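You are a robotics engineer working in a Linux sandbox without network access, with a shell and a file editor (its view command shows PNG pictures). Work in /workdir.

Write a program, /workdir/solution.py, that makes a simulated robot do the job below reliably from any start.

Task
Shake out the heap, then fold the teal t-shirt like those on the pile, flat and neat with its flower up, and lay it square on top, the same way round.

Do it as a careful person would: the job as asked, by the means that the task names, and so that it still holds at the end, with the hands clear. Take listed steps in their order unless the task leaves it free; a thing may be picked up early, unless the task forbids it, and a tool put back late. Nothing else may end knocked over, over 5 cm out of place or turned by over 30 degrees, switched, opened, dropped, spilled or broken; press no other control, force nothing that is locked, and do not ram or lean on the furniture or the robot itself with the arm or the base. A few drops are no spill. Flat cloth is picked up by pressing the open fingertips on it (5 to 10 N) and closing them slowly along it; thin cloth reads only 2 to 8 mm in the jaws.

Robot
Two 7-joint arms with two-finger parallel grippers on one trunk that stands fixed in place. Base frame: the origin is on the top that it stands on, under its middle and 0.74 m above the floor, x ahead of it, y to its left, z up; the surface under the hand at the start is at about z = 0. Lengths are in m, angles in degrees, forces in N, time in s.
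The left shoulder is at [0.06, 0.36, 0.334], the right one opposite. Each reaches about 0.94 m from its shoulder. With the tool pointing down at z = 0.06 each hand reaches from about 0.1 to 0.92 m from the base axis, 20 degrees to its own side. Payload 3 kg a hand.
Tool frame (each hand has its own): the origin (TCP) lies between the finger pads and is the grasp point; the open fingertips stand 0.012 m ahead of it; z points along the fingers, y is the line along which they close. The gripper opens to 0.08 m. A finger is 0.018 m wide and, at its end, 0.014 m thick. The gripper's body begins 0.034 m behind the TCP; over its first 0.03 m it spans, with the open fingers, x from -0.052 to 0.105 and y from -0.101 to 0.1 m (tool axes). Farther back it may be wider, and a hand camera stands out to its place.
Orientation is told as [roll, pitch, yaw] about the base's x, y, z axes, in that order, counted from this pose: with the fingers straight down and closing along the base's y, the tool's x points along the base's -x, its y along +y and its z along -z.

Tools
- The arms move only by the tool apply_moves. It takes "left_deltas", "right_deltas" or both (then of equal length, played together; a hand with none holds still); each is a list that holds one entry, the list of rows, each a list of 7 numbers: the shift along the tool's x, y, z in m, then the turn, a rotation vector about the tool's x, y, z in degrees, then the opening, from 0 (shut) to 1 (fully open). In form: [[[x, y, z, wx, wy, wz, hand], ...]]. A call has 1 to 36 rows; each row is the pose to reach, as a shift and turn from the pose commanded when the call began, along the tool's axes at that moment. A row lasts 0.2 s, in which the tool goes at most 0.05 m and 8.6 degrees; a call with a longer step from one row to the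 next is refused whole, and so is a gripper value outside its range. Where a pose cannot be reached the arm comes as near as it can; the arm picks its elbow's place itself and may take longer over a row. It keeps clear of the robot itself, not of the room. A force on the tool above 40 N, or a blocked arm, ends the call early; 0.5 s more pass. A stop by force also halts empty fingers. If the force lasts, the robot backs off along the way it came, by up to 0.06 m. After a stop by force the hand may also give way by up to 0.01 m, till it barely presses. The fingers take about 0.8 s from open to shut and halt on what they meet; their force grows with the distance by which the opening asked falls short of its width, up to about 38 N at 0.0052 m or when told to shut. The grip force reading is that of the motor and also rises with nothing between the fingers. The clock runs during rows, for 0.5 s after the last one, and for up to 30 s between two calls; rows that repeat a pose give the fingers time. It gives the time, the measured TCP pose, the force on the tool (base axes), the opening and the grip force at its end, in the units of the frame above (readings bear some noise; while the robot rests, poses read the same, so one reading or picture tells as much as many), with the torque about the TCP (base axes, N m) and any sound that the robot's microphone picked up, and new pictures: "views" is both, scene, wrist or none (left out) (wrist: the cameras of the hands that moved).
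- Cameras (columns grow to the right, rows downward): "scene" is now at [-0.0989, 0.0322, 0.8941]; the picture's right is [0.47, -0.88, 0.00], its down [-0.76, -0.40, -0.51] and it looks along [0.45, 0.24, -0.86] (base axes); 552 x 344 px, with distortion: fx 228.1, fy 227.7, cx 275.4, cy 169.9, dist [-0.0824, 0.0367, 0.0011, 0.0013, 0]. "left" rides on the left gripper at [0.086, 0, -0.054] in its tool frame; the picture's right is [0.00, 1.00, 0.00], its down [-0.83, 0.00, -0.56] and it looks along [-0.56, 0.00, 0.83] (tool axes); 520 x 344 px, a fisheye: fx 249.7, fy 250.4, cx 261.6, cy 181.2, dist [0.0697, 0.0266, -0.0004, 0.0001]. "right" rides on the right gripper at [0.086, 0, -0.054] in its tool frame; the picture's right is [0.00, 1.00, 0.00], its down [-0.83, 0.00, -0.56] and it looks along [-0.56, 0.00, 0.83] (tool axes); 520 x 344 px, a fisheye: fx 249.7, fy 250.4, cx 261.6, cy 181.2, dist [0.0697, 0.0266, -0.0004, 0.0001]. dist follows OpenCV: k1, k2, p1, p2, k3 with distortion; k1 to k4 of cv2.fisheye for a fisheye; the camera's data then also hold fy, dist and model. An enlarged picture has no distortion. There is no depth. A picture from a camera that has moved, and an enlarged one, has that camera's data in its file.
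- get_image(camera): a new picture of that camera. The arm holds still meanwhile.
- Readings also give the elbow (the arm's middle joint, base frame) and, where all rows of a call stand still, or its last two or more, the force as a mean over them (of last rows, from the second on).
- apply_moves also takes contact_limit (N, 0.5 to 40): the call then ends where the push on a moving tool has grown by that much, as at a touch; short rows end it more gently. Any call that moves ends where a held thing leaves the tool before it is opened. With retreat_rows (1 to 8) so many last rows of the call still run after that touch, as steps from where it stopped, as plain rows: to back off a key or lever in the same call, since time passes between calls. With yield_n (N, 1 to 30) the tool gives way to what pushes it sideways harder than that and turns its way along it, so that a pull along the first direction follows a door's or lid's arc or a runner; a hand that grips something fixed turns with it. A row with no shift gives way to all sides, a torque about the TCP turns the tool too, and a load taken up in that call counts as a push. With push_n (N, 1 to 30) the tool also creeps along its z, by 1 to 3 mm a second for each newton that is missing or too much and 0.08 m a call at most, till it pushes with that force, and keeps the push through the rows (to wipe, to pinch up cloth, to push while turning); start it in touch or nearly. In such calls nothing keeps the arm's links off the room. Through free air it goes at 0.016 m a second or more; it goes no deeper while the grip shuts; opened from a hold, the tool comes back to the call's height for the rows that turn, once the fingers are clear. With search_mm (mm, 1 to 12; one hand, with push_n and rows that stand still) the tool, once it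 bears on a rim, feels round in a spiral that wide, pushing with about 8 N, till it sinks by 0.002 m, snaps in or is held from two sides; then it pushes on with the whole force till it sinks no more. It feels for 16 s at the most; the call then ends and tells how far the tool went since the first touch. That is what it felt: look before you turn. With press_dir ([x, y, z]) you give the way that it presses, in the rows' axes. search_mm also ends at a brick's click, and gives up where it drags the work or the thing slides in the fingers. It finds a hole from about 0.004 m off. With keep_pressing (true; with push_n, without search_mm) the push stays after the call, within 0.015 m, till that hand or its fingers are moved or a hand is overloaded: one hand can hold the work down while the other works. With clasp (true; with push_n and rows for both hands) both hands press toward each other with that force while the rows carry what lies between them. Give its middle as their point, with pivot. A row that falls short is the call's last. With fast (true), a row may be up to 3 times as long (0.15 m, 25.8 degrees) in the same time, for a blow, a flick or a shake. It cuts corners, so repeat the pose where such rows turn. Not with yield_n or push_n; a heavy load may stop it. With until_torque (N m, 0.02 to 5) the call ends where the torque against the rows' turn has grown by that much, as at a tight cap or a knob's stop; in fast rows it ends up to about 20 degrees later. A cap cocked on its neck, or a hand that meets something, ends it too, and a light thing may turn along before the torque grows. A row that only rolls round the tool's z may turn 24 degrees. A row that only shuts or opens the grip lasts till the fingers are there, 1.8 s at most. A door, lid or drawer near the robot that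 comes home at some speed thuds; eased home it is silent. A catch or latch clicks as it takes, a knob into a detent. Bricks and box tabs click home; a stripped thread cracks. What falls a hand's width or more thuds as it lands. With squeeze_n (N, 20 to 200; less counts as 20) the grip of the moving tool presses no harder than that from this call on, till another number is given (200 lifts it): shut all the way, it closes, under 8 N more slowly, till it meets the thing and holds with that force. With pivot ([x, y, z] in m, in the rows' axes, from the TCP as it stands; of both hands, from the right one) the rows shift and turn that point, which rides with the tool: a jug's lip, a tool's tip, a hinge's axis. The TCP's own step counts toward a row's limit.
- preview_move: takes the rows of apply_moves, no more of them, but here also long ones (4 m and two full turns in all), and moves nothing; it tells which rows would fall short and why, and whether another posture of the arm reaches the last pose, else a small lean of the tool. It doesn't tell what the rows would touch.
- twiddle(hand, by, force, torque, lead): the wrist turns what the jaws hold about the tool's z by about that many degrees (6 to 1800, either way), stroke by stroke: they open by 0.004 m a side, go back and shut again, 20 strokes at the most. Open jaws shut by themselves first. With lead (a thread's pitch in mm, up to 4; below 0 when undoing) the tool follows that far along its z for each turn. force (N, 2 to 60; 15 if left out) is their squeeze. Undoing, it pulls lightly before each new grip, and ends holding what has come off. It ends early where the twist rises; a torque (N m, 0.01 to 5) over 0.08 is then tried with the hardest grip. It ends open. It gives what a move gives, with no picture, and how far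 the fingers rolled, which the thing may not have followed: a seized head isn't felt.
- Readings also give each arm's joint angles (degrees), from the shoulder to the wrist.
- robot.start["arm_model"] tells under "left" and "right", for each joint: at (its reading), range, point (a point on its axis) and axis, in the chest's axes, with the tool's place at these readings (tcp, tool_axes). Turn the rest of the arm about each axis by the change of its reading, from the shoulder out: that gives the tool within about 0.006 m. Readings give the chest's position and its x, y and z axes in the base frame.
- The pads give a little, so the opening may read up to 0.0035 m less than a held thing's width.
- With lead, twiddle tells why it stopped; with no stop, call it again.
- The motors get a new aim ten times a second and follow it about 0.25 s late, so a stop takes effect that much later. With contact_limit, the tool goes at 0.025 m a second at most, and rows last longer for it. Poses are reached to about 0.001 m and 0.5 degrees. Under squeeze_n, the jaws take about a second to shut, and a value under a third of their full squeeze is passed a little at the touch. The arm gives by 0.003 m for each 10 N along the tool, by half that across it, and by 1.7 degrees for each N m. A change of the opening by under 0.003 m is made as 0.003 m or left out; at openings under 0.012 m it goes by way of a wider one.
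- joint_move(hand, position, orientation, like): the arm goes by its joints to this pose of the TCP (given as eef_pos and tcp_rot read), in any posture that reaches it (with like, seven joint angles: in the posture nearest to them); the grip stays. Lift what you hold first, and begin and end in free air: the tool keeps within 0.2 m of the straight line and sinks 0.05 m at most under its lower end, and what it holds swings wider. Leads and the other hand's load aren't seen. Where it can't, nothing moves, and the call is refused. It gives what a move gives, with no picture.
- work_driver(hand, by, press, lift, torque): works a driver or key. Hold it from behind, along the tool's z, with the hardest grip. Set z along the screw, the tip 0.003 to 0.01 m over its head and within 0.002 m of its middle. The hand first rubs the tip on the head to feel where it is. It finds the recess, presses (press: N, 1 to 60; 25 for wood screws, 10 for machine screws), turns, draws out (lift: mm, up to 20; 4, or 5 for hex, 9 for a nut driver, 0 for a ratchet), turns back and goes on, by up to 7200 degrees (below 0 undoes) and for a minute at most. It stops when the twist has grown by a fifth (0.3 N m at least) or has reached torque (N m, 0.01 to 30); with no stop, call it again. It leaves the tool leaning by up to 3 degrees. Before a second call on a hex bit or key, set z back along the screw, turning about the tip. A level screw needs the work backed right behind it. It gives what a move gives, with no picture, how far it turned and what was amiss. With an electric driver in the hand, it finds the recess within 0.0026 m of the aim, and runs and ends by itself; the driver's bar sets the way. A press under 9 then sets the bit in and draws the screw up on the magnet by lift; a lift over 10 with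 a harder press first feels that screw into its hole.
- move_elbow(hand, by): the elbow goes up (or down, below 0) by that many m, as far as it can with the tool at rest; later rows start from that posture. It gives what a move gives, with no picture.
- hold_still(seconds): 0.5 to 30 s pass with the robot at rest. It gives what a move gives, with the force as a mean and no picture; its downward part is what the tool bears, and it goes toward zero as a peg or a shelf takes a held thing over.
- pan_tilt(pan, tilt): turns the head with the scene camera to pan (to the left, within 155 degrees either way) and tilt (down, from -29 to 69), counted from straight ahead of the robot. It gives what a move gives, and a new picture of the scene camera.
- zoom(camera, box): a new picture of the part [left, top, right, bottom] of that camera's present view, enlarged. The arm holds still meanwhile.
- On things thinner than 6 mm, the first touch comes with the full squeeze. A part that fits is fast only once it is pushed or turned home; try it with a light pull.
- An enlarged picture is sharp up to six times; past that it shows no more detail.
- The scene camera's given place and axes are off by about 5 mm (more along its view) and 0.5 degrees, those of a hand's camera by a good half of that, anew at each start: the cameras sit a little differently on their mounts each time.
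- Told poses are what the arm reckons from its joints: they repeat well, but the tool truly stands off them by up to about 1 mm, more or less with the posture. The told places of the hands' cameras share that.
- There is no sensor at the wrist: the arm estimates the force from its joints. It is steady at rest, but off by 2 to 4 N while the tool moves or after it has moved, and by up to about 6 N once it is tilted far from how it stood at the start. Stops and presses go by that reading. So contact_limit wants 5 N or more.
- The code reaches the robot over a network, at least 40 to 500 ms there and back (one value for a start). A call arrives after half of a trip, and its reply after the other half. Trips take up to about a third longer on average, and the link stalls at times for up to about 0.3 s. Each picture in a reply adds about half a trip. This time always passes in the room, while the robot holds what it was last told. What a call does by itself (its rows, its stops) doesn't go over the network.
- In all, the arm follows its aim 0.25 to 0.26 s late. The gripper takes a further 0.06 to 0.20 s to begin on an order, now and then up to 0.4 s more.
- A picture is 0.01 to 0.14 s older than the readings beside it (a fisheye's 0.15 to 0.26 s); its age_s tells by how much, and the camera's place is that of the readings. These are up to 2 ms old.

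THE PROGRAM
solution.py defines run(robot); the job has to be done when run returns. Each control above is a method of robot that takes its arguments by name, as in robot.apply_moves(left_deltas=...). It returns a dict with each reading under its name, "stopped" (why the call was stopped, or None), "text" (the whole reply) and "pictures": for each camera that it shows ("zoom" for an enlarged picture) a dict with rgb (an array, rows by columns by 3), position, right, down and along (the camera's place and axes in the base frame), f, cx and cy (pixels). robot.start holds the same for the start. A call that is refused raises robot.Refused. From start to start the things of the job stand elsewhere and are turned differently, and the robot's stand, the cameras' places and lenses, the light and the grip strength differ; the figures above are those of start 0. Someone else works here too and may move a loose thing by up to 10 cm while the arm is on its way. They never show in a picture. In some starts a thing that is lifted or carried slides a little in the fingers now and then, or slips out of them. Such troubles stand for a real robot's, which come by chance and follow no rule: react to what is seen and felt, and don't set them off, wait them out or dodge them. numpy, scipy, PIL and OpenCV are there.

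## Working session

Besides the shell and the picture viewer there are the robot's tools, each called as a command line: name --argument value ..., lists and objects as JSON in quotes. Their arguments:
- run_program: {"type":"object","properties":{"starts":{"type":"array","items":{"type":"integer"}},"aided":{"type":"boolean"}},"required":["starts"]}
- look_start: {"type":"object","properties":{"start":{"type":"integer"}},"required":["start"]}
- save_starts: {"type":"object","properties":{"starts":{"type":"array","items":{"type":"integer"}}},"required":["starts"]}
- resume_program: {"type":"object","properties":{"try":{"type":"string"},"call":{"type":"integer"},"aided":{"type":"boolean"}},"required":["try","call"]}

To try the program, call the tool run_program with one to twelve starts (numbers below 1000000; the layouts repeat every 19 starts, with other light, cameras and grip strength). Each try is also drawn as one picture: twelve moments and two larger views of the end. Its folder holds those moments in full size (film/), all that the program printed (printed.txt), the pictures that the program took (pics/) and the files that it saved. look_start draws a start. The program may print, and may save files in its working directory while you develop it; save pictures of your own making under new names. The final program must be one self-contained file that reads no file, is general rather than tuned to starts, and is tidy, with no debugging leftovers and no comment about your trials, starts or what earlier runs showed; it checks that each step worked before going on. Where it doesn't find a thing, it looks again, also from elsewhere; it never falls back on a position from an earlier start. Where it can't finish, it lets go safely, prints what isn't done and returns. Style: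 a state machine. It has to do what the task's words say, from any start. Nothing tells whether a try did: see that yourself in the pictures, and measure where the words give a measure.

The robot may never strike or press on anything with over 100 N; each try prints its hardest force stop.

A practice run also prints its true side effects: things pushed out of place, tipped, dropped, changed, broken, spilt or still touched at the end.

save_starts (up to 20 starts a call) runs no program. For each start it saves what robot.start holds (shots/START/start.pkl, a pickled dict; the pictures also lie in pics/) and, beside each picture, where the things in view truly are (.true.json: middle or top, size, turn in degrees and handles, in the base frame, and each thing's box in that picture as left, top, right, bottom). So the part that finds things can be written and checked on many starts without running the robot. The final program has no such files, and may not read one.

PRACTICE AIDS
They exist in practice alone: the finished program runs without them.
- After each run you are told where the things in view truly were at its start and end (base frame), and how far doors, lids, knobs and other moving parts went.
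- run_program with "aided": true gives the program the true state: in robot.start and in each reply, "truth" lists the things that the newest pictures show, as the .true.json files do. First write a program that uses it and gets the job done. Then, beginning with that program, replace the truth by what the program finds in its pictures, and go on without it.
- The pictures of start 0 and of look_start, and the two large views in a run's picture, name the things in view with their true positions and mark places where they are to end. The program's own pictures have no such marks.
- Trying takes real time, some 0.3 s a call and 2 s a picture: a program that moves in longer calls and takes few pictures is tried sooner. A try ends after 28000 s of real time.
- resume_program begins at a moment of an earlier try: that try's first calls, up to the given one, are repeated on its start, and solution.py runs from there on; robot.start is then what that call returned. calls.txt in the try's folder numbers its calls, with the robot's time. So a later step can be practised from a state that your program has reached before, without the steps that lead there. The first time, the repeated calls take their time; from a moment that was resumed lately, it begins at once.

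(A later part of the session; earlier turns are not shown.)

```bash
cd /workdir; cat src/p1.py
```

```text
"""Shakes out a heaped t-shirt, folds it like those on the pile and lays it on top of them.

The heap is lifted and passed from hand to hand by its lowest tip until it hangs by two corners.
It is then spread by those, by its sleeves and by its hem, so that it lies flat and face down with
its collar toward the robot. Both sides are folded in, the collar end is folded over the hem, and
the packet is drawn onto the pile by a corner. Lengths are in m, angles in degrees.
"""

import itertools
import math
from dataclasses import dataclass

import cv2
import numpy as np
from scipy.spatial.distance import cdist
from scipy.spatial.transform import Rotation

HANDS = ("left", "right")
SIDE = {"left": 1.0, "right": -1.0}
OTHER = {"left": "right", "right": "left"}
AHEAD, ACROSS, UP = np.eye(3)
TOOL_DOWN = np.diag([-1.0, 1.0, -1.0])
JAW = 0.08
FINGERTIP = 0.012
HAND_CAMERA = np.array([0.086, 0.0, -0.054])


class Trouble(Exception):
    """A step did not work out."""


# ---------------------------------------------------------------- geometry

def unit(v):
    v = np.asarray(v, float)
    return v / (np.linalg.norm(v) + 1e-12)


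def heading(deg):
    return np.array([math.cos(math.radians(deg)), math.sin(math.radians(deg))])


def angle_of(v):
    return math.degrees(math.atan2(v[1], v[0]))


def wrap(deg):
    return (deg + 180.0) % 360.0 - 180.0


def left_of(v):
    return np.array([-v[1], v[0]])


def at(xy, z):
    return np.array([xy[0], xy[1], z], float)


def turn(axis, deg):
    return Rotation.from_rotvec(unit(axis) * math.radians(deg)).as_matrix()


def turned(v, deg):
    return v * math.cos(math.radians(deg)) + left_of(v) * math.sin(math.radians(deg))


def blend(a, b, share):
    return a @ Rotation.from_rotvec(share * Rotation.from_matrix(a.T @ b).as_rotvec()).as_matrix()


def down(yaw=0.0, tilt=0.0):
    """Fingers down, closing across the heading yaw; a tilt points them toward the camera's side."""
    return turn(UP, yaw) @ TOOL_DOWN @ turn(ACROSS, tilt)


def leaning(yaw, lean):
    """Fingers down, the wrist leaning over by the level vector lean."""
    return turn(at(left_of(lean), 0.0), np.linalg.norm(lean)) @ down(yaw)


def level(azimuth, rise):
    """Fingers about level and side by side, the camera on top."""
    z = at(heading(azimuth) * math.cos(math.radians(rise)), math.sin(math.radians(rise)))
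    y = unit(np.cross(z, UP))
    return np.column_stack([np.cross(y, z), y, z])


def yaw_of(axes):
    return wrap(angle_of(axes[:, 1]) - 90.0)


def tip_height(axes, opening=0.0):
    """How high the grasp point stands when the fingertips touch."""
    return -FINGERTIP * axes[2, 2] + 0.009 * abs(axes[2, 0]) + (0.01 + opening / 2) * abs(axes[2, 1])


@dataclass
class Frame:
    """A place and a direction on the table, with a length along it and a width across."""

    origin: np.ndarray
    along: np.ndarray
    length: float = 0.0
    width: float = 0.0

    def point(self, u, v=0.0):
        return self.origin + u * self.along + v * left_of(self.along)

    def middle(self):
        return self.point(self.length / 2)

    def moved(self, pivot, to, spin):
        """The rectangle once its point pivot has gone to a place and it has turned about that."""
        return Frame(to + turned(self.origin - pivot, spin), turned(self.along, spin), self.length, self.width)

    def local(self, points):
        d = np.asarray(points)[..., :2] - self.origin
        return d @ self.along, d @ left_of(self.along)

    def corners(self, margin=0.0):
        half = self.width / 2 + margin
        ends = -margin, self.length + margin
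        return np.array([self.point(ends[i], s * half) for i, s in ((0, 1), (0, -1), (1, -1), (1, 1))])

    def outside(self, points):
        """How far the points lie outside the rectangle."""
        u, v = self.local(points)
        return np.hypot(np.maximum(np.abs(u - self.length / 2) - self.length / 2, 0),
                        np.maximum(np.abs(v) - self.width / 2, 0))


# ---------------------------------------------------------------- cameras

def project(pic, points):
    d = np.asarray(points, float) - pic["position"]
    x, y, z = d @ pic["right"], d @ pic["down"], d @ pic["along"]
    k = pic.get("dist")
    if pic.get("model") == "fisheye":
        r = np.hypot(x, y) + 1e-12
        a = np.arctan2(r, z)
        a2 = np.minimum(a * a, 3.0)
        s = a * (1 + a2 * (k[0] + a2 * (k[1] + a2 * (k[2] + a2 * k[3])))) / r
        u, v = x * s, y * s
    else:
        z = np.maximum(z, 1e-3)
        u, v = x / z, y / z
        if k is not None:
            r2 = np.minimum(u * u + v * v, 2.5)
            s = 1 + r2 * (k[0] + r2 * (k[1] + r2 * k[4]))
            u, v = (u * s + 2 * k[2] * u * v + k[3] * (r2 + 2 * u * u),
                    v * s + k[2] * (r2 + 2 * v * v) + 2 * k[3] * u * v)
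    return np.stack([pic["f"] * u + pic["cx"], pic.get("fy", pic["f"]) * v + pic["cy"]], -1)


def rays(pic, pixels):
    pixels = np.asarray(pixels, float).reshape(-1, 1, 2)
    lens = np.array([[pic["f"], 0, pic["cx"]], [0, pic.get("fy", pic["f"]), pic["cy"]], [0, 0, 1.0]])
    k = None if pic.get("dist") is None else np.asarray(pic["dist"], float)
    undo = cv2.fisheye.undistortPoints if pic.get("model") == "fisheye" else cv2.undistortPoints
    n = undo(pixels, lens, k).reshape(-1, 2)
    d = n[:, :1] * pic["right"] + n[:, 1:] * pic["down"] + pic["along"]
    return d / np.linalg.norm(d, axis=1, keepdims=True)


def on_plane(pic, pixels, point, normal=UP):
    d = rays(pic, pixels)
    return pic["position"] + d * (((point - pic["position"]) @ normal) / (d @ normal))[:, None]


def crossing(origins, directions):
    """The point nearest to some rays, and by how much the worst of them misses it."""
    across = [np.eye(3) - np.outer(d, d) for d in directions]
    p = np.linalg.solve(sum(across) + 1e-9 * np.eye(3), sum(a @ o for a, o in zip(across, origins)))
    return p, max(np.linalg.norm(a @ (p - o)) for a, o in zip(across, origins))


def sample(image, pixels):
    u, v = np.rint(pixels[..., 0]).astype(int), np.rint(pixels[..., 1]).astype(int)
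    inside = (u >= 0) & (v >= 0) & (u < image.shape[1]) & (v < image.shape[0])
    return np.where(inside, image[v.clip(0, image.shape[0] - 1), u.clip(0, image.shape[1] - 1)], 0)


def disc(radius):
    return cv2.getStructuringElement(cv2.MORPH_ELLIPSE, (2 * radius + 1,) * 2)


def teal(rgb):
    r, g, b = cv2.split(cv2.GaussianBlur(rgb.astype(np.float32), (0, 0), 0.8))
    cyan = np.minimum(g, b)
    mask = (r < 0.72 * g - 2) & (r < 0.78 * b - 2) & (b < 1.5 * g) & (g < 1.5 * b)
    mask |= (cyan > 240) & (r < cyan - 30)
    return cv2.morphologyEx(mask.astype(np.uint8), cv2.MORPH_OPEN, np.ones((2, 2), np.uint8))


def outlines(mask):
    mask = cv2.morphologyEx(mask, cv2.MORPH_CLOSE, disc(2))
    found, _ = cv2.findContours(mask, cv2.RETR_EXTERNAL, cv2.CHAIN_APPROX_NONE)
    return sorted((c[:, 0] for c in found), key=lambda c: -cv2.contourArea(c))


def filled(outline, shape):
    return cv2.fillPoly(np.zeros(shape[:2], np.uint8), [outline], 1)


def printed(pic, outline):
    """The pixels inside an outline that are much redder than the cloth: the flower."""
    inside = cv2.erode(filled(outline, pic["rgb"].shape), disc(3)) > 0
    red, green = (pic["rgb"][..., i].astype(np.float32) for i in (0, 1))
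    if not inside.any():
        return np.zeros((0, 2))
    bright = red > max(1.7 * np.median(red[inside]), 0.6 * np.median(green[inside]))
    return np.argwhere(inside & bright & (red > 0.75 * green))[:, ::-1].astype(float)


# ---------------------------------------------------------------- the table and what lies on it

def table_edges(views):
    """The far and the left edge of the top, each None if unseen: the lines where its warm colour ends."""
    xs, ys = np.arange(0.2, 1.2, 0.005), np.arange(-0.35, 1.2, 0.005)
    grid = np.stack(np.meshgrid(xs, ys, [0.0], indexing="ij"), -1)[:, :, 0]
    middle = np.ix_(xs < 0.55, ys < 0.3)
    drops = np.zeros((2, len(xs), len(ys)))
    for pic in views:
        colour = np.log(cv2.GaussianBlur(pic["rgb"].astype(np.float32), (0, 0), 0.8) + 4)
        pixels = project(pic, grid)
        seen = sample(np.ones(colour.shape[:2]), pixels) > 0
        warmth = sample(colour[..., 0] + colour[..., 1] - 2 * colour[..., 2], pixels)
        if seen[middle].mean() < 0.3:
            continue
        wood = np.median(warmth[middle][seen[middle]])
        for axis in (0, 1):
            before, after = (np.mean([np.roll(warmth, s * k, axis) for k in (1, 2, 3, 4)], 0) for s in (1, -1))
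            valid = np.roll(seen, 4, axis) & np.roll(seen, -4, axis) & (before > wood - 0.25)
            drops[axis] = np.maximum(drops[axis], np.clip(before - after - 0.1, 0, 0.2) * valid)

    def strongest(drop, places):
        score = np.convolve(drop, [1, 2, 3, 2, 1], "same") * (places > 0.45) * (places < 1.15)
        return float(places[np.argmax(score)]) if score.max() > 0.18 else None

    far = strongest(drops[0][:, ys < 0.35].mean(1), xs)
    return far, far and strongest(drops[1][xs < far].mean(0), ys)


class Patch:
    """A piece of teal cloth that lies at about the height z, as one picture shows it."""

    def __init__(self, pic, outline, z):
        self.pic, self.outline, self.z = pic, outline, z
        self.edge = on_plane(pic, outline, z * UP)[:, :2]
        moments = cv2.moments(self.edge.astype(np.float32))
        self.area = moments["m00"]
        self.centre = np.array([moments["m10"], moments["m01"]]) / max(self.area, 1e-9)
        self.mask = filled(outline, pic["rgb"].shape)
        self.whole = bool((outline > 1).all() and (outline < np.array(self.mask.shape[::-1]) - 2).all())
        self.flower_pixels = printed(pic, outline)
        self.flower_area = self.area * len(self.flower_pixels) / self.mask.sum()

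    def flower(self):
        """The middle of the flower, if all of it shows."""
        if self.flower_area < 0.0008:
            return None
        return on_plane(self.pic, self.flower_pixels, self.z * UP)[:, :2].mean(0)

    def flowers(self):
        """The middle of each flower that shows whole, and the heading of one of its five petals."""
        points = on_plane(self.pic, self.flower_pixels, self.z * UP)[:, :2] if len(self.flower_pixels) else []
        found, share = [], self.flower_area / max(len(points), 1)
        while len(points) * share > 0.0006:
            middle = points[np.argmax((cdist(points[::5], points) < 0.045).sum(1)) * 5]
            for _ in range(4):
                near = np.linalg.norm(points - middle, axis=1) < 0.055
                middle = points[near].mean(0)
            offsets = (points[near] - middle) @ [1, 1j]
            petals = np.sum(np.abs(offsets) ** 3 * np.exp(5j * np.angle(offsets))) / np.sum(np.abs(offsets) ** 3)
            spin = np.angle(petals, deg=True) / 5
            sizes = np.bincount(np.rint((np.angle(offsets, deg=True) - spin) / 72).astype(int) % 5, minlength=5)
            if near.sum() * share > 0.0006 and abs(petals) > 0.15 and sizes.min() > 0.55 * sizes.max():
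                found.append((middle, spin))
            points = points[~near]
        return found

    def covers(self, points):
        points = np.asarray(points)
        return sample(self.mask, project(self.pic, np.insert(points, 2, self.z, axis=-1))) > 0

    def inward(self, point, reach=0.05):
        """The direction from a point of the edge into the cloth."""
        grid = np.mgrid[-1:1.01:0.1, -1:1.01:0.1].reshape(2, -1).T * reach
        grid = grid[np.hypot(*grid.T) <= reach]
        inside = grid[self.covers(point + grid)]
        return unit(inside.mean(0) if len(inside) else self.centre - point)

    def thickest(self):
        """The point that lies farthest from the edge."""
        depth = cv2.distanceTransform(self.mask, cv2.DIST_L2, 3)
        return on_plane(self.pic, np.unravel_index(np.argmax(depth), depth.shape)[::-1], self.z * UP)[0, :2]

    def box(self, toward):
        """The smallest rectangle round the cloth, along the side nearest to the direction toward."""
        angle = cv2.minAreaRect(self.edge.astype(np.float32))[2]
        return self.box_along(max((heading(angle + k) for k in (0, 90, 180, 270)), key=lambda d: d @ toward))

    def box_along(self, along):
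        u, v = self.edge @ along, self.edge @ left_of(along)
        return Frame(u.min() * along + (v.min() + v.max()) / 2 * left_of(along), along, np.ptp(u), np.ptp(v))

    def sides(self, frame, u):
        """Where the cloth ends on the right and on the left at u along the frame."""
        us, vs = frame.local(self.edge)
        near = vs[np.abs(us - u) < 0.005]
        return (near.min(), near.max()) if len(near) else (0.0, 0.0)

    def end(self, frame, v):
        """Where the cloth begins along the frame at v across it."""
        us, vs = frame.local(self.edge)
        near = us[np.abs(vs - v) < 0.005]
        return near.min() if len(near) else np.nan

    def seam(self, frame):
        """How plainly a dark seam runs along the edge where the frame begins."""
        vs, us = np.arange(-0.1, 0.101, 0.02), np.arange(0.002, 0.027, 0.002)
        ends = np.polyfit(vs, [self.end(frame, v) for v in vs], 4)
        vs = np.arange(-0.1, 0.1, 0.004)
        points = frame.point((np.polyval(ends, vs)[:, None] + us)[..., None], vs[:, None, None])
        pixels = project(self.pic, np.insert(points, 2, self.z, axis=-1)).astype(np.float32)
        green = cv2.remap(self.pic["rgb"][..., 1].astype(np.float32), pixels[..., 0], pixels[..., 1], cv2.INTER_LINEAR)
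        cuts = np.log(green + 4).reshape(5, -1, len(us)).mean(1)
        return np.median((np.minimum(cuts[:, :-4], cuts[:, 4:]) - cuts[:, 2:-2]).max(1))


def patches(pic, z, bounds, skip=None):
    """The pieces of teal cloth within the bounds, the largest first; skip is a rectangle to leave out."""
    mask = teal(pic["rgb"])
    where = np.argwhere(mask)
    if len(where):
        place = on_plane(pic, where[:, ::-1], z * UP)
        wrong = (bounds.outside(place) > 0) | ((place - pic["position"]) @ pic["along"] < 0)
        if skip is not None:
            wrong |= skip.outside(place) < 0.02
        mask[tuple(where[wrong].T)] = 0
    found = [Patch(pic, c, z) for c in outlines(mask)[:5] if cv2.contourArea(c) > 20]
    return sorted((p for p in found if p.area > 0.001), key=lambda p: -p.area)


def flower_height(patch, pic, bounds):
    """How high a patch's flower lies, by a second picture from one side; 0 if that does not show it."""
    for other in patches(pic, patch.z, bounds):
        if other.flowers() and np.linalg.norm(other.flower() - patch.flower()) < 0.05:
            origins = [p.pic["position"] for p in (patch, other)]
            point, miss = crossing(origins, [unit(at(p.flower(), p.z) - o) for p, o in zip((patch, other), origins)])
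            if miss < 0.004:
                return point[2]
    return 0.0


def as_folded(patch):
    """The frame of a folded shirt from its fold to its collar, if the patch is one with its flower up."""
    flower = patch.flower()
    if flower is None or not patch.whole:
        return None
    box = patch.box(AHEAD[:2])
    box = patch.box(box.middle() - flower)
    square = patch.area > 0.84 * box.length * box.width
    sized = 0.17 < box.length < 0.28 and 0.13 < box.width < 0.24
    if not (square and sized and abs(box.local(flower)[1]) < 0.025):
        return None
    us, vs = np.linspace(0.02, box.length - 0.04, 12), np.linspace(-0.05, 0.05, 6)
    sides = np.polyfit(us, [np.mean(patch.sides(box, u)) for u in us], 1)[0]
    fold = np.polyfit(vs, [patch.end(box, v) for v in vs], 1)[0]
    return patch.box_along(unit(box.along + (0.7 * sides - 0.3 * fold) * left_of(box.along)))


def as_body(patch, toward, reach):
    """The frame of a shirt from the middle of its hem, if it lies open for so far that way from the hem."""
    frame = Frame(patch.centre, unit(toward))
    steps = np.arange(0.05, reach, 0.01)
    slope = offset = 0.0
    for _ in range(4):
        frame = Frame(frame.point(0, offset), unit(frame.along + np.clip(slope, -0.3, 0.3) * left_of(frame.along)))
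        hem = np.array([patch.end(frame, v) for v in np.arange(-0.1, 0.101, 0.02)])
        if np.isnan(hem).any():
            return None
        frame.origin = frame.point(np.median(hem))
        sides = np.array([patch.sides(frame, u) for u in steps])
        slope, offset = np.polyfit(steps, sides.mean(1), 1)
    widths = sides[:, 1] - sides[:, 0]
    frame.width, frame.length = np.median(widths), frame.local(patch.edge)[0].max()
    straight = np.abs(hem - np.polyval(np.polyfit(range(len(hem)), hem, 1), range(len(hem)))).max() < 0.015
    even = 0.25 < widths.min() and widths.max() < 0.36 and np.ptp(widths) < 0.06
    return frame if straight and even and np.ptp(hem) < 0.06 else None


def open_hem(patch):
    """The frame of a shirt from its hem, whichever way that lies, if it lies open."""
    frames = [frame for way in range(0, 360, 30) if (frame := as_body(patch, heading(way), 0.16))]
    frame = max(frames, key=patch.seam, default=None)
    return frame if frame and patch.seam(frame) > 0.028 else None


# ---------------------------------------------------------------- hanging cloth

def hanging_outline(pic, grip):
    """The outline of the teal patch that lies most along the plumb line under the grip."""
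    plumb = project(pic, grip - np.linspace(0.03, 0.4, 38)[:, None] * UP)
    best, most = None, 0
    for c in outlines(teal(pic["rgb"]))[:4]:
        if cv2.contourArea(c) > 400:
            score = sample(cv2.dilate(filled(c, pic["rgb"].shape), disc(12)), plumb).sum()
            if score > most:
                best, most = c, score
    return best


def low_tips(pic, outline, grip):
    """Rays to the downward tips of a hanging outline, the lowest first."""
    z = on_plane(pic, outline, grip, unit((grip - pic["position"]) * [1, 1, 0]))[:, 2]
    around = np.min([np.roll(z, k) for k in range(-18, 19)], axis=0)
    tips = [i for i in np.argsort(z) if z[i] <= around[i] and z[i] < z.min() + 0.06]
    return [rays(pic, outline[(np.abs(outline - outline[i]).max(1) < 12) & (z < z[i] + 0.002)].mean(0))[0]
            for i in tips[:4]]


def lowest_tip(scene, a, b, grip):
    """The middle of the cloth just over the lowest tip that hangs from the grip, from two hand views."""
    edges = [hanging_outline(p, grip) for p in (scene, a, b)]
    if any(e is None for e in edges):
        return None
    masks = [filled(e, p["rgb"].shape) for e, p in zip(edges, (scene, a, b))]
    loose = cv2.dilate(masks[0], disc(10))
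    found = []
    for i, ray_a in enumerate(low_tips(a, edges[1], grip)):
        for j, ray_b in enumerate(low_tips(b, edges[2], grip)):
            p, gap = crossing([a["position"], b["position"]], [ray_a, ray_b])
            off = np.linalg.norm((p - grip)[:2])
            unseen = 1 - sample(loose, project(scene, p))
            if gap < 0.012 and off < 0.16:
                found.append((p[2] + 4 * gap + 0.004 * (i + j) + max(0, off - 0.1) + 0.03 * unseen, p))
    if not found:
        return None
    tip = middle = min(found, key=lambda f: f[0])[1]
    grid = np.mgrid[-0.03:0.0301:0.002, -0.03:0.0301:0.002].reshape(2, -1).T
    grid = grid[np.hypot(*grid.T) < 0.03]
    for rise in (0.008, 0.015, 0.022):
        cut = np.column_stack([middle[:2] + grid * (0.4 + 25 * rise), np.full(len(grid), tip[2] + rise)])
        inside = (sample(masks[1], project(a, cut)) > 0) & (sample(masks[2], project(b, cut)) > 0)
        middle = cut[inside].mean(0) if inside.any() else at(middle, tip[2] + rise)
    return middle
```

```bash
cd /workdir; cat src/p2.py
```

```text
# ---------------------------------------------------------------- the arms and the room

# Balls round an upright arm: link, then ahead of its base, toward the other arm, up, and radius.
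HULL = np.array([
    (0, 0, 0, 0.05, 0.09), (0, 0, 0, 0.15, 0.07), (1, 0, 0, 0.24, 0.06), (1, 0, -0.07, 0.334, 0.062),
    (2, 0, 0.07, 0.334, 0.062), (2, 0, 0, 0.45, 0.06), (2, 0, 0, 0.52, 0.06), (3, 0, 0, 0.58, 0.058),
    (3, 0.082, 0.055, 0.65, 0.058), (4, 0.082, -0.055, 0.65, 0.058), (4, 0, 0, 0.73, 0.06),
    (5, 0, 0, 0.81, 0.058), (5, 0, 0.045, 0.86, 0.05), (5, 0, 0.08, 0.91, 0.035), (5, 0, 0.09, 0.97, 0.035),
    (5, 0, 0.075, 1.034, 0.052), (6, 0, 0, 1.034, 0.05), (6, -0.088, 0, 0.995, 0.05),
    (6, -0.088, 0, 1.05, 0.05), (7, -0.088, 0, 1.11, 0.047), (7, -0.088, 0.075, 1.175, 0.031),
    (7, -0.088, -0.075, 1.175, 0.031), (7, -0.088, 0.028, 1.173, 0.033), (7, -0.088, -0.028, 1.173, 0.033),
    (7, -0.002, 0, 1.18, 0.025), (7, 0.008, 0, 1.191, 0.009)]
    + [(7, -0.088 + x, y, 1.191, 0.009) for x in (-0.017, 0.017) for y in (-0.092, 0.092)]
    + [(7, -0.12, y, 1.178, 0.02) for y in (-0.02, 0.02)])
LINK, RADIUS = HULL[:, 0].astype(int), HULL[:, 4]
TRUNK, WRIST = LINK <= 2, HULL[:, 3] > 0.95
FOOT = 0.075
MAST = np.array([(0.04, 0, 0.0, 0.045)] + [(-0.02 - 0.1 * z, 0, z, 0.035) for z in np.arange(0.05, 0.9, 0.08)])


def gap(a, radii_a, b, radii_b):
    """The least room between two sets of balls."""
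    distance = np.linalg.norm(a[..., :, None, :] - b[..., None, :, :], axis=-1)
    return (distance - radii_a[:, None] - radii_b).min((-2, -1))


def crowding(room, plenty):
    """The cost of having less room than plenty; having none is out of the question."""
    return np.where(room < 0, math.inf, 600 * np.maximum(plenty - room, 0))


class Arm:
    """A kinematic model of one arm that works on many postures at once."""

    def __init__(self, start, hand):
        model = start["arm_model"][hand]
        chest, axes = np.array(start["chest position"]), np.array(start["chest axes"])
        self.zero = np.array(model["at"], float)
        self.low, self.high = np.array(model["range"], float).T
        self.points = chest + np.array(model["point"]) @ axes
        self.spins = np.array([unit(a) for a in np.array(model["axis"]) @ axes])
        self.cross = [np.cross(np.eye(3), a) for a in self.spins]
        self.tcp, self.tool = chest + np.array(model["tcp"]) @ axes, (np.array(model["tool_axes"]) @ axes).T
        self.shoulder, self.side = self.points[0, :2], SIDE[hand]
        turns, shifts = self.links(np.zeros((1, 7)))
        upright = HULL[:, 1:4] * [1, -self.side, 1] + at(self.shoulder, 0.0)
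        self.hull = np.einsum("bji,bj->bi", turns[0, LINK], upright - shifts[0, LINK])

    def links(self, q):
        angles = np.radians(q - self.zero)[..., None, None]
        turns, shifts = [np.tile(np.eye(3), (len(q), 1, 1))], [np.zeros((len(q), 3))]
        for i, k in enumerate(self.cross):
            pivot = turns[-1] @ self.points[i] + shifts[-1]
            turns.append(turns[-1] @ (np.eye(3) + np.sin(angles[:, i]) * k + (1 - np.cos(angles[:, i])) * (k @ k)))
            shifts.append(pivot - turns[-1] @ self.points[i])
        return np.stack(turns, 1), np.stack(shifts, 1)

    def tool_at(self, q):
        turns, shifts = self.links(q)
        return list(zip(turns[:, 7] @ self.tcp + shifts[:, 7], turns[:, 7] @ self.tool))

    def upright(self, place, axes):
        """The posture with the elbow on top that reaches a pose."""
        azimuth = -self.side * angle_of(place[:2] - self.shoulder)
        return self.solve(np.array([[azimuth, -25.0, 0.0, 140.0, 0.0, 65.0, azimuth]]), place[None], axes[None], 20)[0][0]

    def balls(self, q):
        turns, shifts = self.links(q)
        return np.einsum("nbij,bj->nbi", turns[:, LINK], self.hull) + shifts[:, LINK]

    def solve(self, q, places, axes, rounds=5):
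        """The postures nearest to q that reach the poses, and by how much they fall short."""
        for left in range(rounds, -1, -1):
            turns, shifts = self.links(q)
            tcp = turns[:, 7] @ self.tcp + shifts[:, 7]
            twist = Rotation.from_matrix(axes @ (turns[:, 7] @ self.tool).transpose(0, 2, 1)).as_rotvec()
            error = np.hstack([places - tcp, 0.3 * twist])
            if left == 0 or np.abs(error).max() < 0.001:
                return q, np.linalg.norm(error, axis=1)
            spins = np.einsum("nkij,kj->nki", turns[:, :7], self.spins)
            pivots = np.einsum("nkij,kj->nki", turns[:, :7], self.points) + shifts[:, :7]
            jacobian = np.concatenate([np.cross(spins, tcp[:, None] - pivots), 0.3 * spins], -1)
            for _ in range(2):
                square = jacobian.transpose(0, 2, 1) @ jacobian + 1e-4 * np.eye(6)
                step = np.degrees(jacobian @ np.linalg.solve(square, error[..., None]))[..., 0]
                jacobian[((q <= self.low + 1) & (step < 0)) | ((q >= self.high - 1) & (step > 0))] = 0
            step *= np.minimum(1, 20 / (np.abs(step).max(1, keepdims=True) + 1e-9))
            q = np.clip(q + step, self.low + 1, self.high - 1)


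@dataclass
class Room:
    """What the arms have to keep off: walls at the far and the left edge, a sill, the top, the pile.

    Until they are measured, the walls are taken to stand as near as the home poses allow.
    """

    far: float = 0.6
    left: float = 0.54
    pile: Frame = None
    pile_top: float = 0.0

    def bounds(self):
        return Frame(np.array([-0.12, self.left - 0.8]), AHEAD[:2], self.far + 0.12, 1.6)

    def to_walls(self, balls):
        x, y, z = np.moveaxis(balls, -1, 0)
        sill = np.hypot(np.maximum(self.far - 0.055 - x, 0), np.maximum(np.abs(z - 0.171) - 0.016, 0))
        return (np.minimum(np.minimum(self.far - x, self.left - y), sill) - RADIUS).min(-1)

    def to_ground(self, balls):
        room = balls[..., 2]
        if self.pile:
            room = np.minimum(room, np.hypot(self.pile.outside(balls), np.maximum(room - self.pile_top, 0)))
        return (room - RADIUS)[..., ~TRUNK].min(-1)


class Rig:
    """The two arms: tracks their poses, vets ways for them and turns those into rows.

    A way is a list of (place, axes, opening) in the base frame, where None or a missing entry
    keeps the value before; the hands pass the points of their ways in step.
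    """

    def __init__(self, robot):
        self.robot = robot
        self.now = robot.start
        self.room = Room()
        self.arms = {h: Arm(robot.start, h) for h in HANDS}
        self.pose = {h: self.measured(h) for h in HANDS}
        self.grip = {h: 1.0 if self.width(h) > 0.015 else 0.0 for h in HANDS}

    def measured(self, hand):
        rotation = Rotation.from_euler("xyz", self.now[hand + "_tcp_rot"], degrees=True).as_matrix()
        return np.array(self.now[hand + "_eef_pos"], float), rotation @ TOOL_DOWN

    def place(self, hand):
        return self.pose[hand][0].copy()

    def axes(self, hand):
        return self.pose[hand][1]

    def joints(self, hand):
        return np.array(self.now[hand + "_joint angles"], float)

    def width(self, hand):
        return self.now[hand + "_gripper_width"]

    def holds(self, hand):
        return self.grip[hand] == 0.0 and self.width(hand) > 0.0008

    def call(self, tool, **options):
        try:
            reply = getattr(self.robot, tool)(**options)
        except self.robot.Refused as refusal:
            raise Trouble(f"{tool} was refused ({refusal})") from refusal
        if "left_eef_pos" in reply:
            self.now = reply
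        return reply

    def picture(self, camera):
        return self.call("get_image", camera=camera)["pictures"][camera]

    def head_view(self, pan, tilt):
        return self.call("pan_tilt", pan=float(pan), tilt=float(tilt))["pictures"]["scene"]

    def close_view(self):
        return self.call("zoom", camera="scene", box=[76, 0, 476, 280])["pictures"]["zoom"]

    def knots(self, hand, way, count):
        knots = [(*self.pose[hand], self.grip[hand])]
        for point in list(way) + [()] * (count - len(way)):
            knots.append(tuple(o if n is None else n for o, n in zip(knots[-1], (*point, None, None, None))))
        return knots

    def rehearse(self, offers):
        """For each hand and each of its ways: the hull along it, the room that it has, and its strain."""
        count = max(len(way) for ways in offers.values() for way in ways)
        tracks, steps = {}, np.ones(count)
        for hand in HANDS:
            knots = [self.knots(hand, way, count) for way in offers.get(hand, [[]])]
            places, axes = (np.array([[k[i] for k in way] for way in knots], float) for i in (0, 1))
            spins = Rotation.from_matrix((axes[:, :-1].swapaxes(2, 3) @ axes[:, 1:]).reshape(-1, 3, 3))
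            spins = spins.as_rotvec().reshape(len(knots), count, 3)
            tracks[hand] = places, axes, spins
            steps = np.max([steps, np.linalg.norm(np.diff(places, axis=1), axis=2).max(0) / 0.06,
                            np.linalg.norm(spins, axis=2).max(0) / 0.35], 0)
        results = {}
        for hand, (places, axes, spins) in tracks.items():
            arm, q = self.arms[hand], np.tile(self.joints(hand), (len(places), 1))
            postures, misses = [q], []
            for i, n in enumerate(np.ceil(steps).astype(int)):
                for s in np.arange(1, n + 1) / n:
                    q, miss = arm.solve(q, (1 - s) * places[:, i] + s * places[:, i + 1],
                                        axes[:, i] @ Rotation.from_rotvec(s * spins[:, i]).as_matrix())
                    postures.append(q)
                    misses.append(miss)
            q = np.stack(postures, 1)
            balls = arm.balls(q.reshape(-1, 7)).reshape(len(q), -1, len(HULL), 3)
            rooms = np.array([self.room.to_walls(balls) - 0.015,
                              gap(balls[:, :, WRIST], RADIUS[WRIST], balls[:, :, TRUNK], RADIUS[TRUNK]) - 0.02,
                              gap(balls[:, :, ~TRUNK], RADIUS[~TRUNK], MAST[:, :3], MAST[:, 3]) - 0.005,
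                              3 * self.room.to_ground(balls) - 0.015])
            lacking = np.minimum(rooms[..., :1] - 0.002, 0)
            travel = np.minimum(q - arm.low, arm.high - q)[:, 1:].min((1, 2))
            whirl, wrist = np.abs(np.diff(q, axis=1)).max((1, 2)), q[:, 1:, 5].min(1)
            strain = (2 * np.maximum(12 - travel, 0) + 60 * (travel < 2) + np.maximum(whirl - 30, 0)
                      + 0.25 * np.maximum(15 - wrist, 0) ** 2 + crowding(0.05 - 15 * np.max(misses, 0), 0.02))
            results[hand] = balls, (rooms - lacking)[..., 1:].min((0, 2)), strain
        return results

    def choose(self, offers, most_strain=math.inf):
        """Of the (cost, way) offered for each hand, the cheapest ways that leave room; None if there are none."""
        results = self.rehearse({h: [way for _, way in o] for h, o in offers.items()})
        picks, costs, hulls = [], [], []
        for hand, (balls, room, strain) in results.items():
            cost = np.zeros(1)
            if hand in offers:
                cost = np.array([c for c, _ in offers[hand]]) + strain + crowding(room, 0.02)
                cost[strain > most_strain] = math.inf
            picks.append([i for i in np.argsort(cost)[:120] if cost[i] < math.inf])
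            costs.append(cost[picks[-1]])
            hulls.append(balls[picks[-1]])
        if not all(picks):
            return None
        left, right = hulls
        wanted = min(0.018, gap(left[0, 0], RADIUS, right[0, 0], RADIUS) - 0.004)
        costs, extra, seen = costs[0][:, None] + costs[1], 0.0, set()
        while (costs + extra).min() < math.inf:
            i, j = np.unravel_index(np.argmin(costs + extra), costs.shape)
            moment = 1 + np.argmin(gap(left[i, 1:], RADIUS, right[j, 1:], RADIUS))
            if moment in seen:
                return {h: offers[h][pick[k]][1] for h, pick, k in zip(HANDS, picks, (i, j)) if h in offers}
            seen.add(moment)
            rooms = np.array([gap(hull, RADIUS, right[:, moment], RADIUS) for hull in left[:, moment]])
            extra = np.maximum(extra, crowding(rooms - wanted, 0.037))
        return None

    def safe(self, ways):
        results = self.rehearse({h: [way] for h, way in ways.items()})
        between = gap(results["left"][0][0], RADIUS, results["right"][0][0], RADIUS)
        return between.min() > min(0.01, between[0] - 0.006) and all(results[h][1][0] > -0.015 for h in ways)

    def rows(self, ways, speed, ease):
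        """The poses along the ways, one for each row, with gentler ends for a greater ease."""
        count = max(len(way) for way in ways.values())
        knots = {h: self.knots(h, way, count) for h, way in ways.items()}
        spins = {h: [Rotation.from_matrix(a[1].T @ b[1]).as_rotvec() for a, b in zip(k, k[1:])] for h, k in knots.items()}
        times = np.cumsum([0.0] + [
            max(max(0.2, np.linalg.norm(np.subtract(k[i + 1][0], k[i][0])) / (0.2 * speed),
                    np.linalg.norm(spins[h][i]) / (0.2 * max(0.72, 2.9 * speed))) for h, k in knots.items())
            for i in range(count)])
        steps = math.ceil(times[-1])
        paths = {h: [] for h in ways}
        for t in np.cumsum(np.convolve(np.full(steps, times[-1] / steps), np.full(ease, 1 / ease))):
            i = min(int(np.searchsorted(times, t, "right")) - 1, count - 1)
            s = min(1.0, (t - times[i]) / (times[i + 1] - times[i]))
            for h, k in knots.items():
                paths[h].append((np.add(k[i][0], s * np.subtract(k[i + 1][0], k[i][0])),
                                 k[i][1] @ Rotation.from_rotvec(s * spins[h][i]).as_matrix(), k[i + 1][2]))
        return paths

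    def play(self, paths, **options):
        """Runs equally long lists of poses, one a row, and checks that the hands arrive with their loads."""
        loaded = [h for h, path in paths.items() if self.holds(h) and path[-1][2] == 0.0]
        pressed = "push_n" in options
        while all(paths.values()):
            rows = {}
            for hand, path in paths.items():
                p0, r0 = self.pose[hand]
                rows[hand + "_deltas"] = [[
                    [*map(float, r0.T @ (p - p0)), *map(float, Rotation.from_matrix(r0.T @ r).as_rotvec(degrees=True)),
                     float(opening)] for p, r, opening in path[:36]]]
            stopped = self.call("apply_moves", **rows, **options)["stopped"]
            off = np.array([[np.linalg.norm(self.measured(h)[0] - p) for p, _, _ in path[:36]] for h, path in paths.items()])
            last = off.shape[1] - 1 if pressed or off[:, -1].max() < 0.015 else int(np.argmin(off.sum(0)))
            for (hand, path), miss in zip(paths.items(), off[:, last]):
                p, r, self.grip[hand] = path[last]
                self.pose[hand] = self.measured(hand) if stopped or pressed or miss > 0.008 else (p, r)
            if stopped:
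                raise Trouble(f"a move was stopped ({stopped})")
            if off[:, last].max() > 0.03 and not pressed:
                raise Trouble("a hand did not get to its place")
            if not all(self.holds(h) for h in loaded):
                raise Trouble("the shirt slipped out of the fingers")
            paths = {h: path[last + 1:] for h, path in paths.items()}

    def move(self, ways, speed=0.245, ease=2, rest=0, **options):
        if not self.safe(ways):
            raise Trouble("there is no room for a move")
        if speed > 0.245:
            options["fast"] = True
        self.play({h: p + p[-1:] * rest for h, p in self.rows(ways, speed, ease).items()}, **options)

    def set_jaws(self, hands, opening):
        self.play({h: [(*self.pose[h], opening / JAW)] for h in hands})

    def clear_swing(self, hand, goal):
        """Whether an arm has room to go by its joints to a posture."""
        postures = np.linspace(self.joints(hand), goal, 16)
        balls, other = self.arms[hand].balls(postures), self.arms[OTHER[hand]].balls(self.joints(OTHER[hand])[None])
        rooms = np.array([self.room.to_walls(balls) - 0.03, self.room.to_ground(balls) - 0.01,
                          gap(balls, RADIUS, other, RADIUS) - 0.025, [p[2] - 0.12 for p, _ in self.arms[hand].tool_at(postures)]])
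        return bool((rooms > np.minimum(rooms[:, :1] - 0.002, 0)).all())

    def swing(self, hand, place, axes):
        """Brings an arm by its joints to the upright posture for a pose, if there is room; tells whether it is there."""
        goal = self.arms[hand].upright(place, axes)
        if np.abs(goal - self.joints(hand)).max() < 15 and np.linalg.norm(place - self.place(hand)) < 0.01:
            return True
        if not self.clear_swing(hand, goal):
            return False
        angles = Rotation.from_matrix(axes @ TOOL_DOWN).as_euler("xyz", degrees=True)
        reply = self.call("joint_move", hand=hand, position=place.tolist(), orientation=angles.tolist(), like=goal.tolist())
        self.pose[hand] = self.measured(hand)
        if reply["stopped"]:
            raise Trouble(f"a swing was stopped ({reply['stopped']})")
        return True

    def raise_elbows(self, hands, beyond=12):
        """Brings wandered elbows back to the top with the tools at rest; tells whether any was moved."""
        raised = False
        for hand in hands:
            goal = self.arms[hand].upright(*self.pose[hand])
            if np.abs(goal - self.joints(hand)).max() > beyond and self.clear_swing(hand, goal):
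                self.call("move_elbow", hand=hand, by=0.3)
                raised = True
        return raised
```

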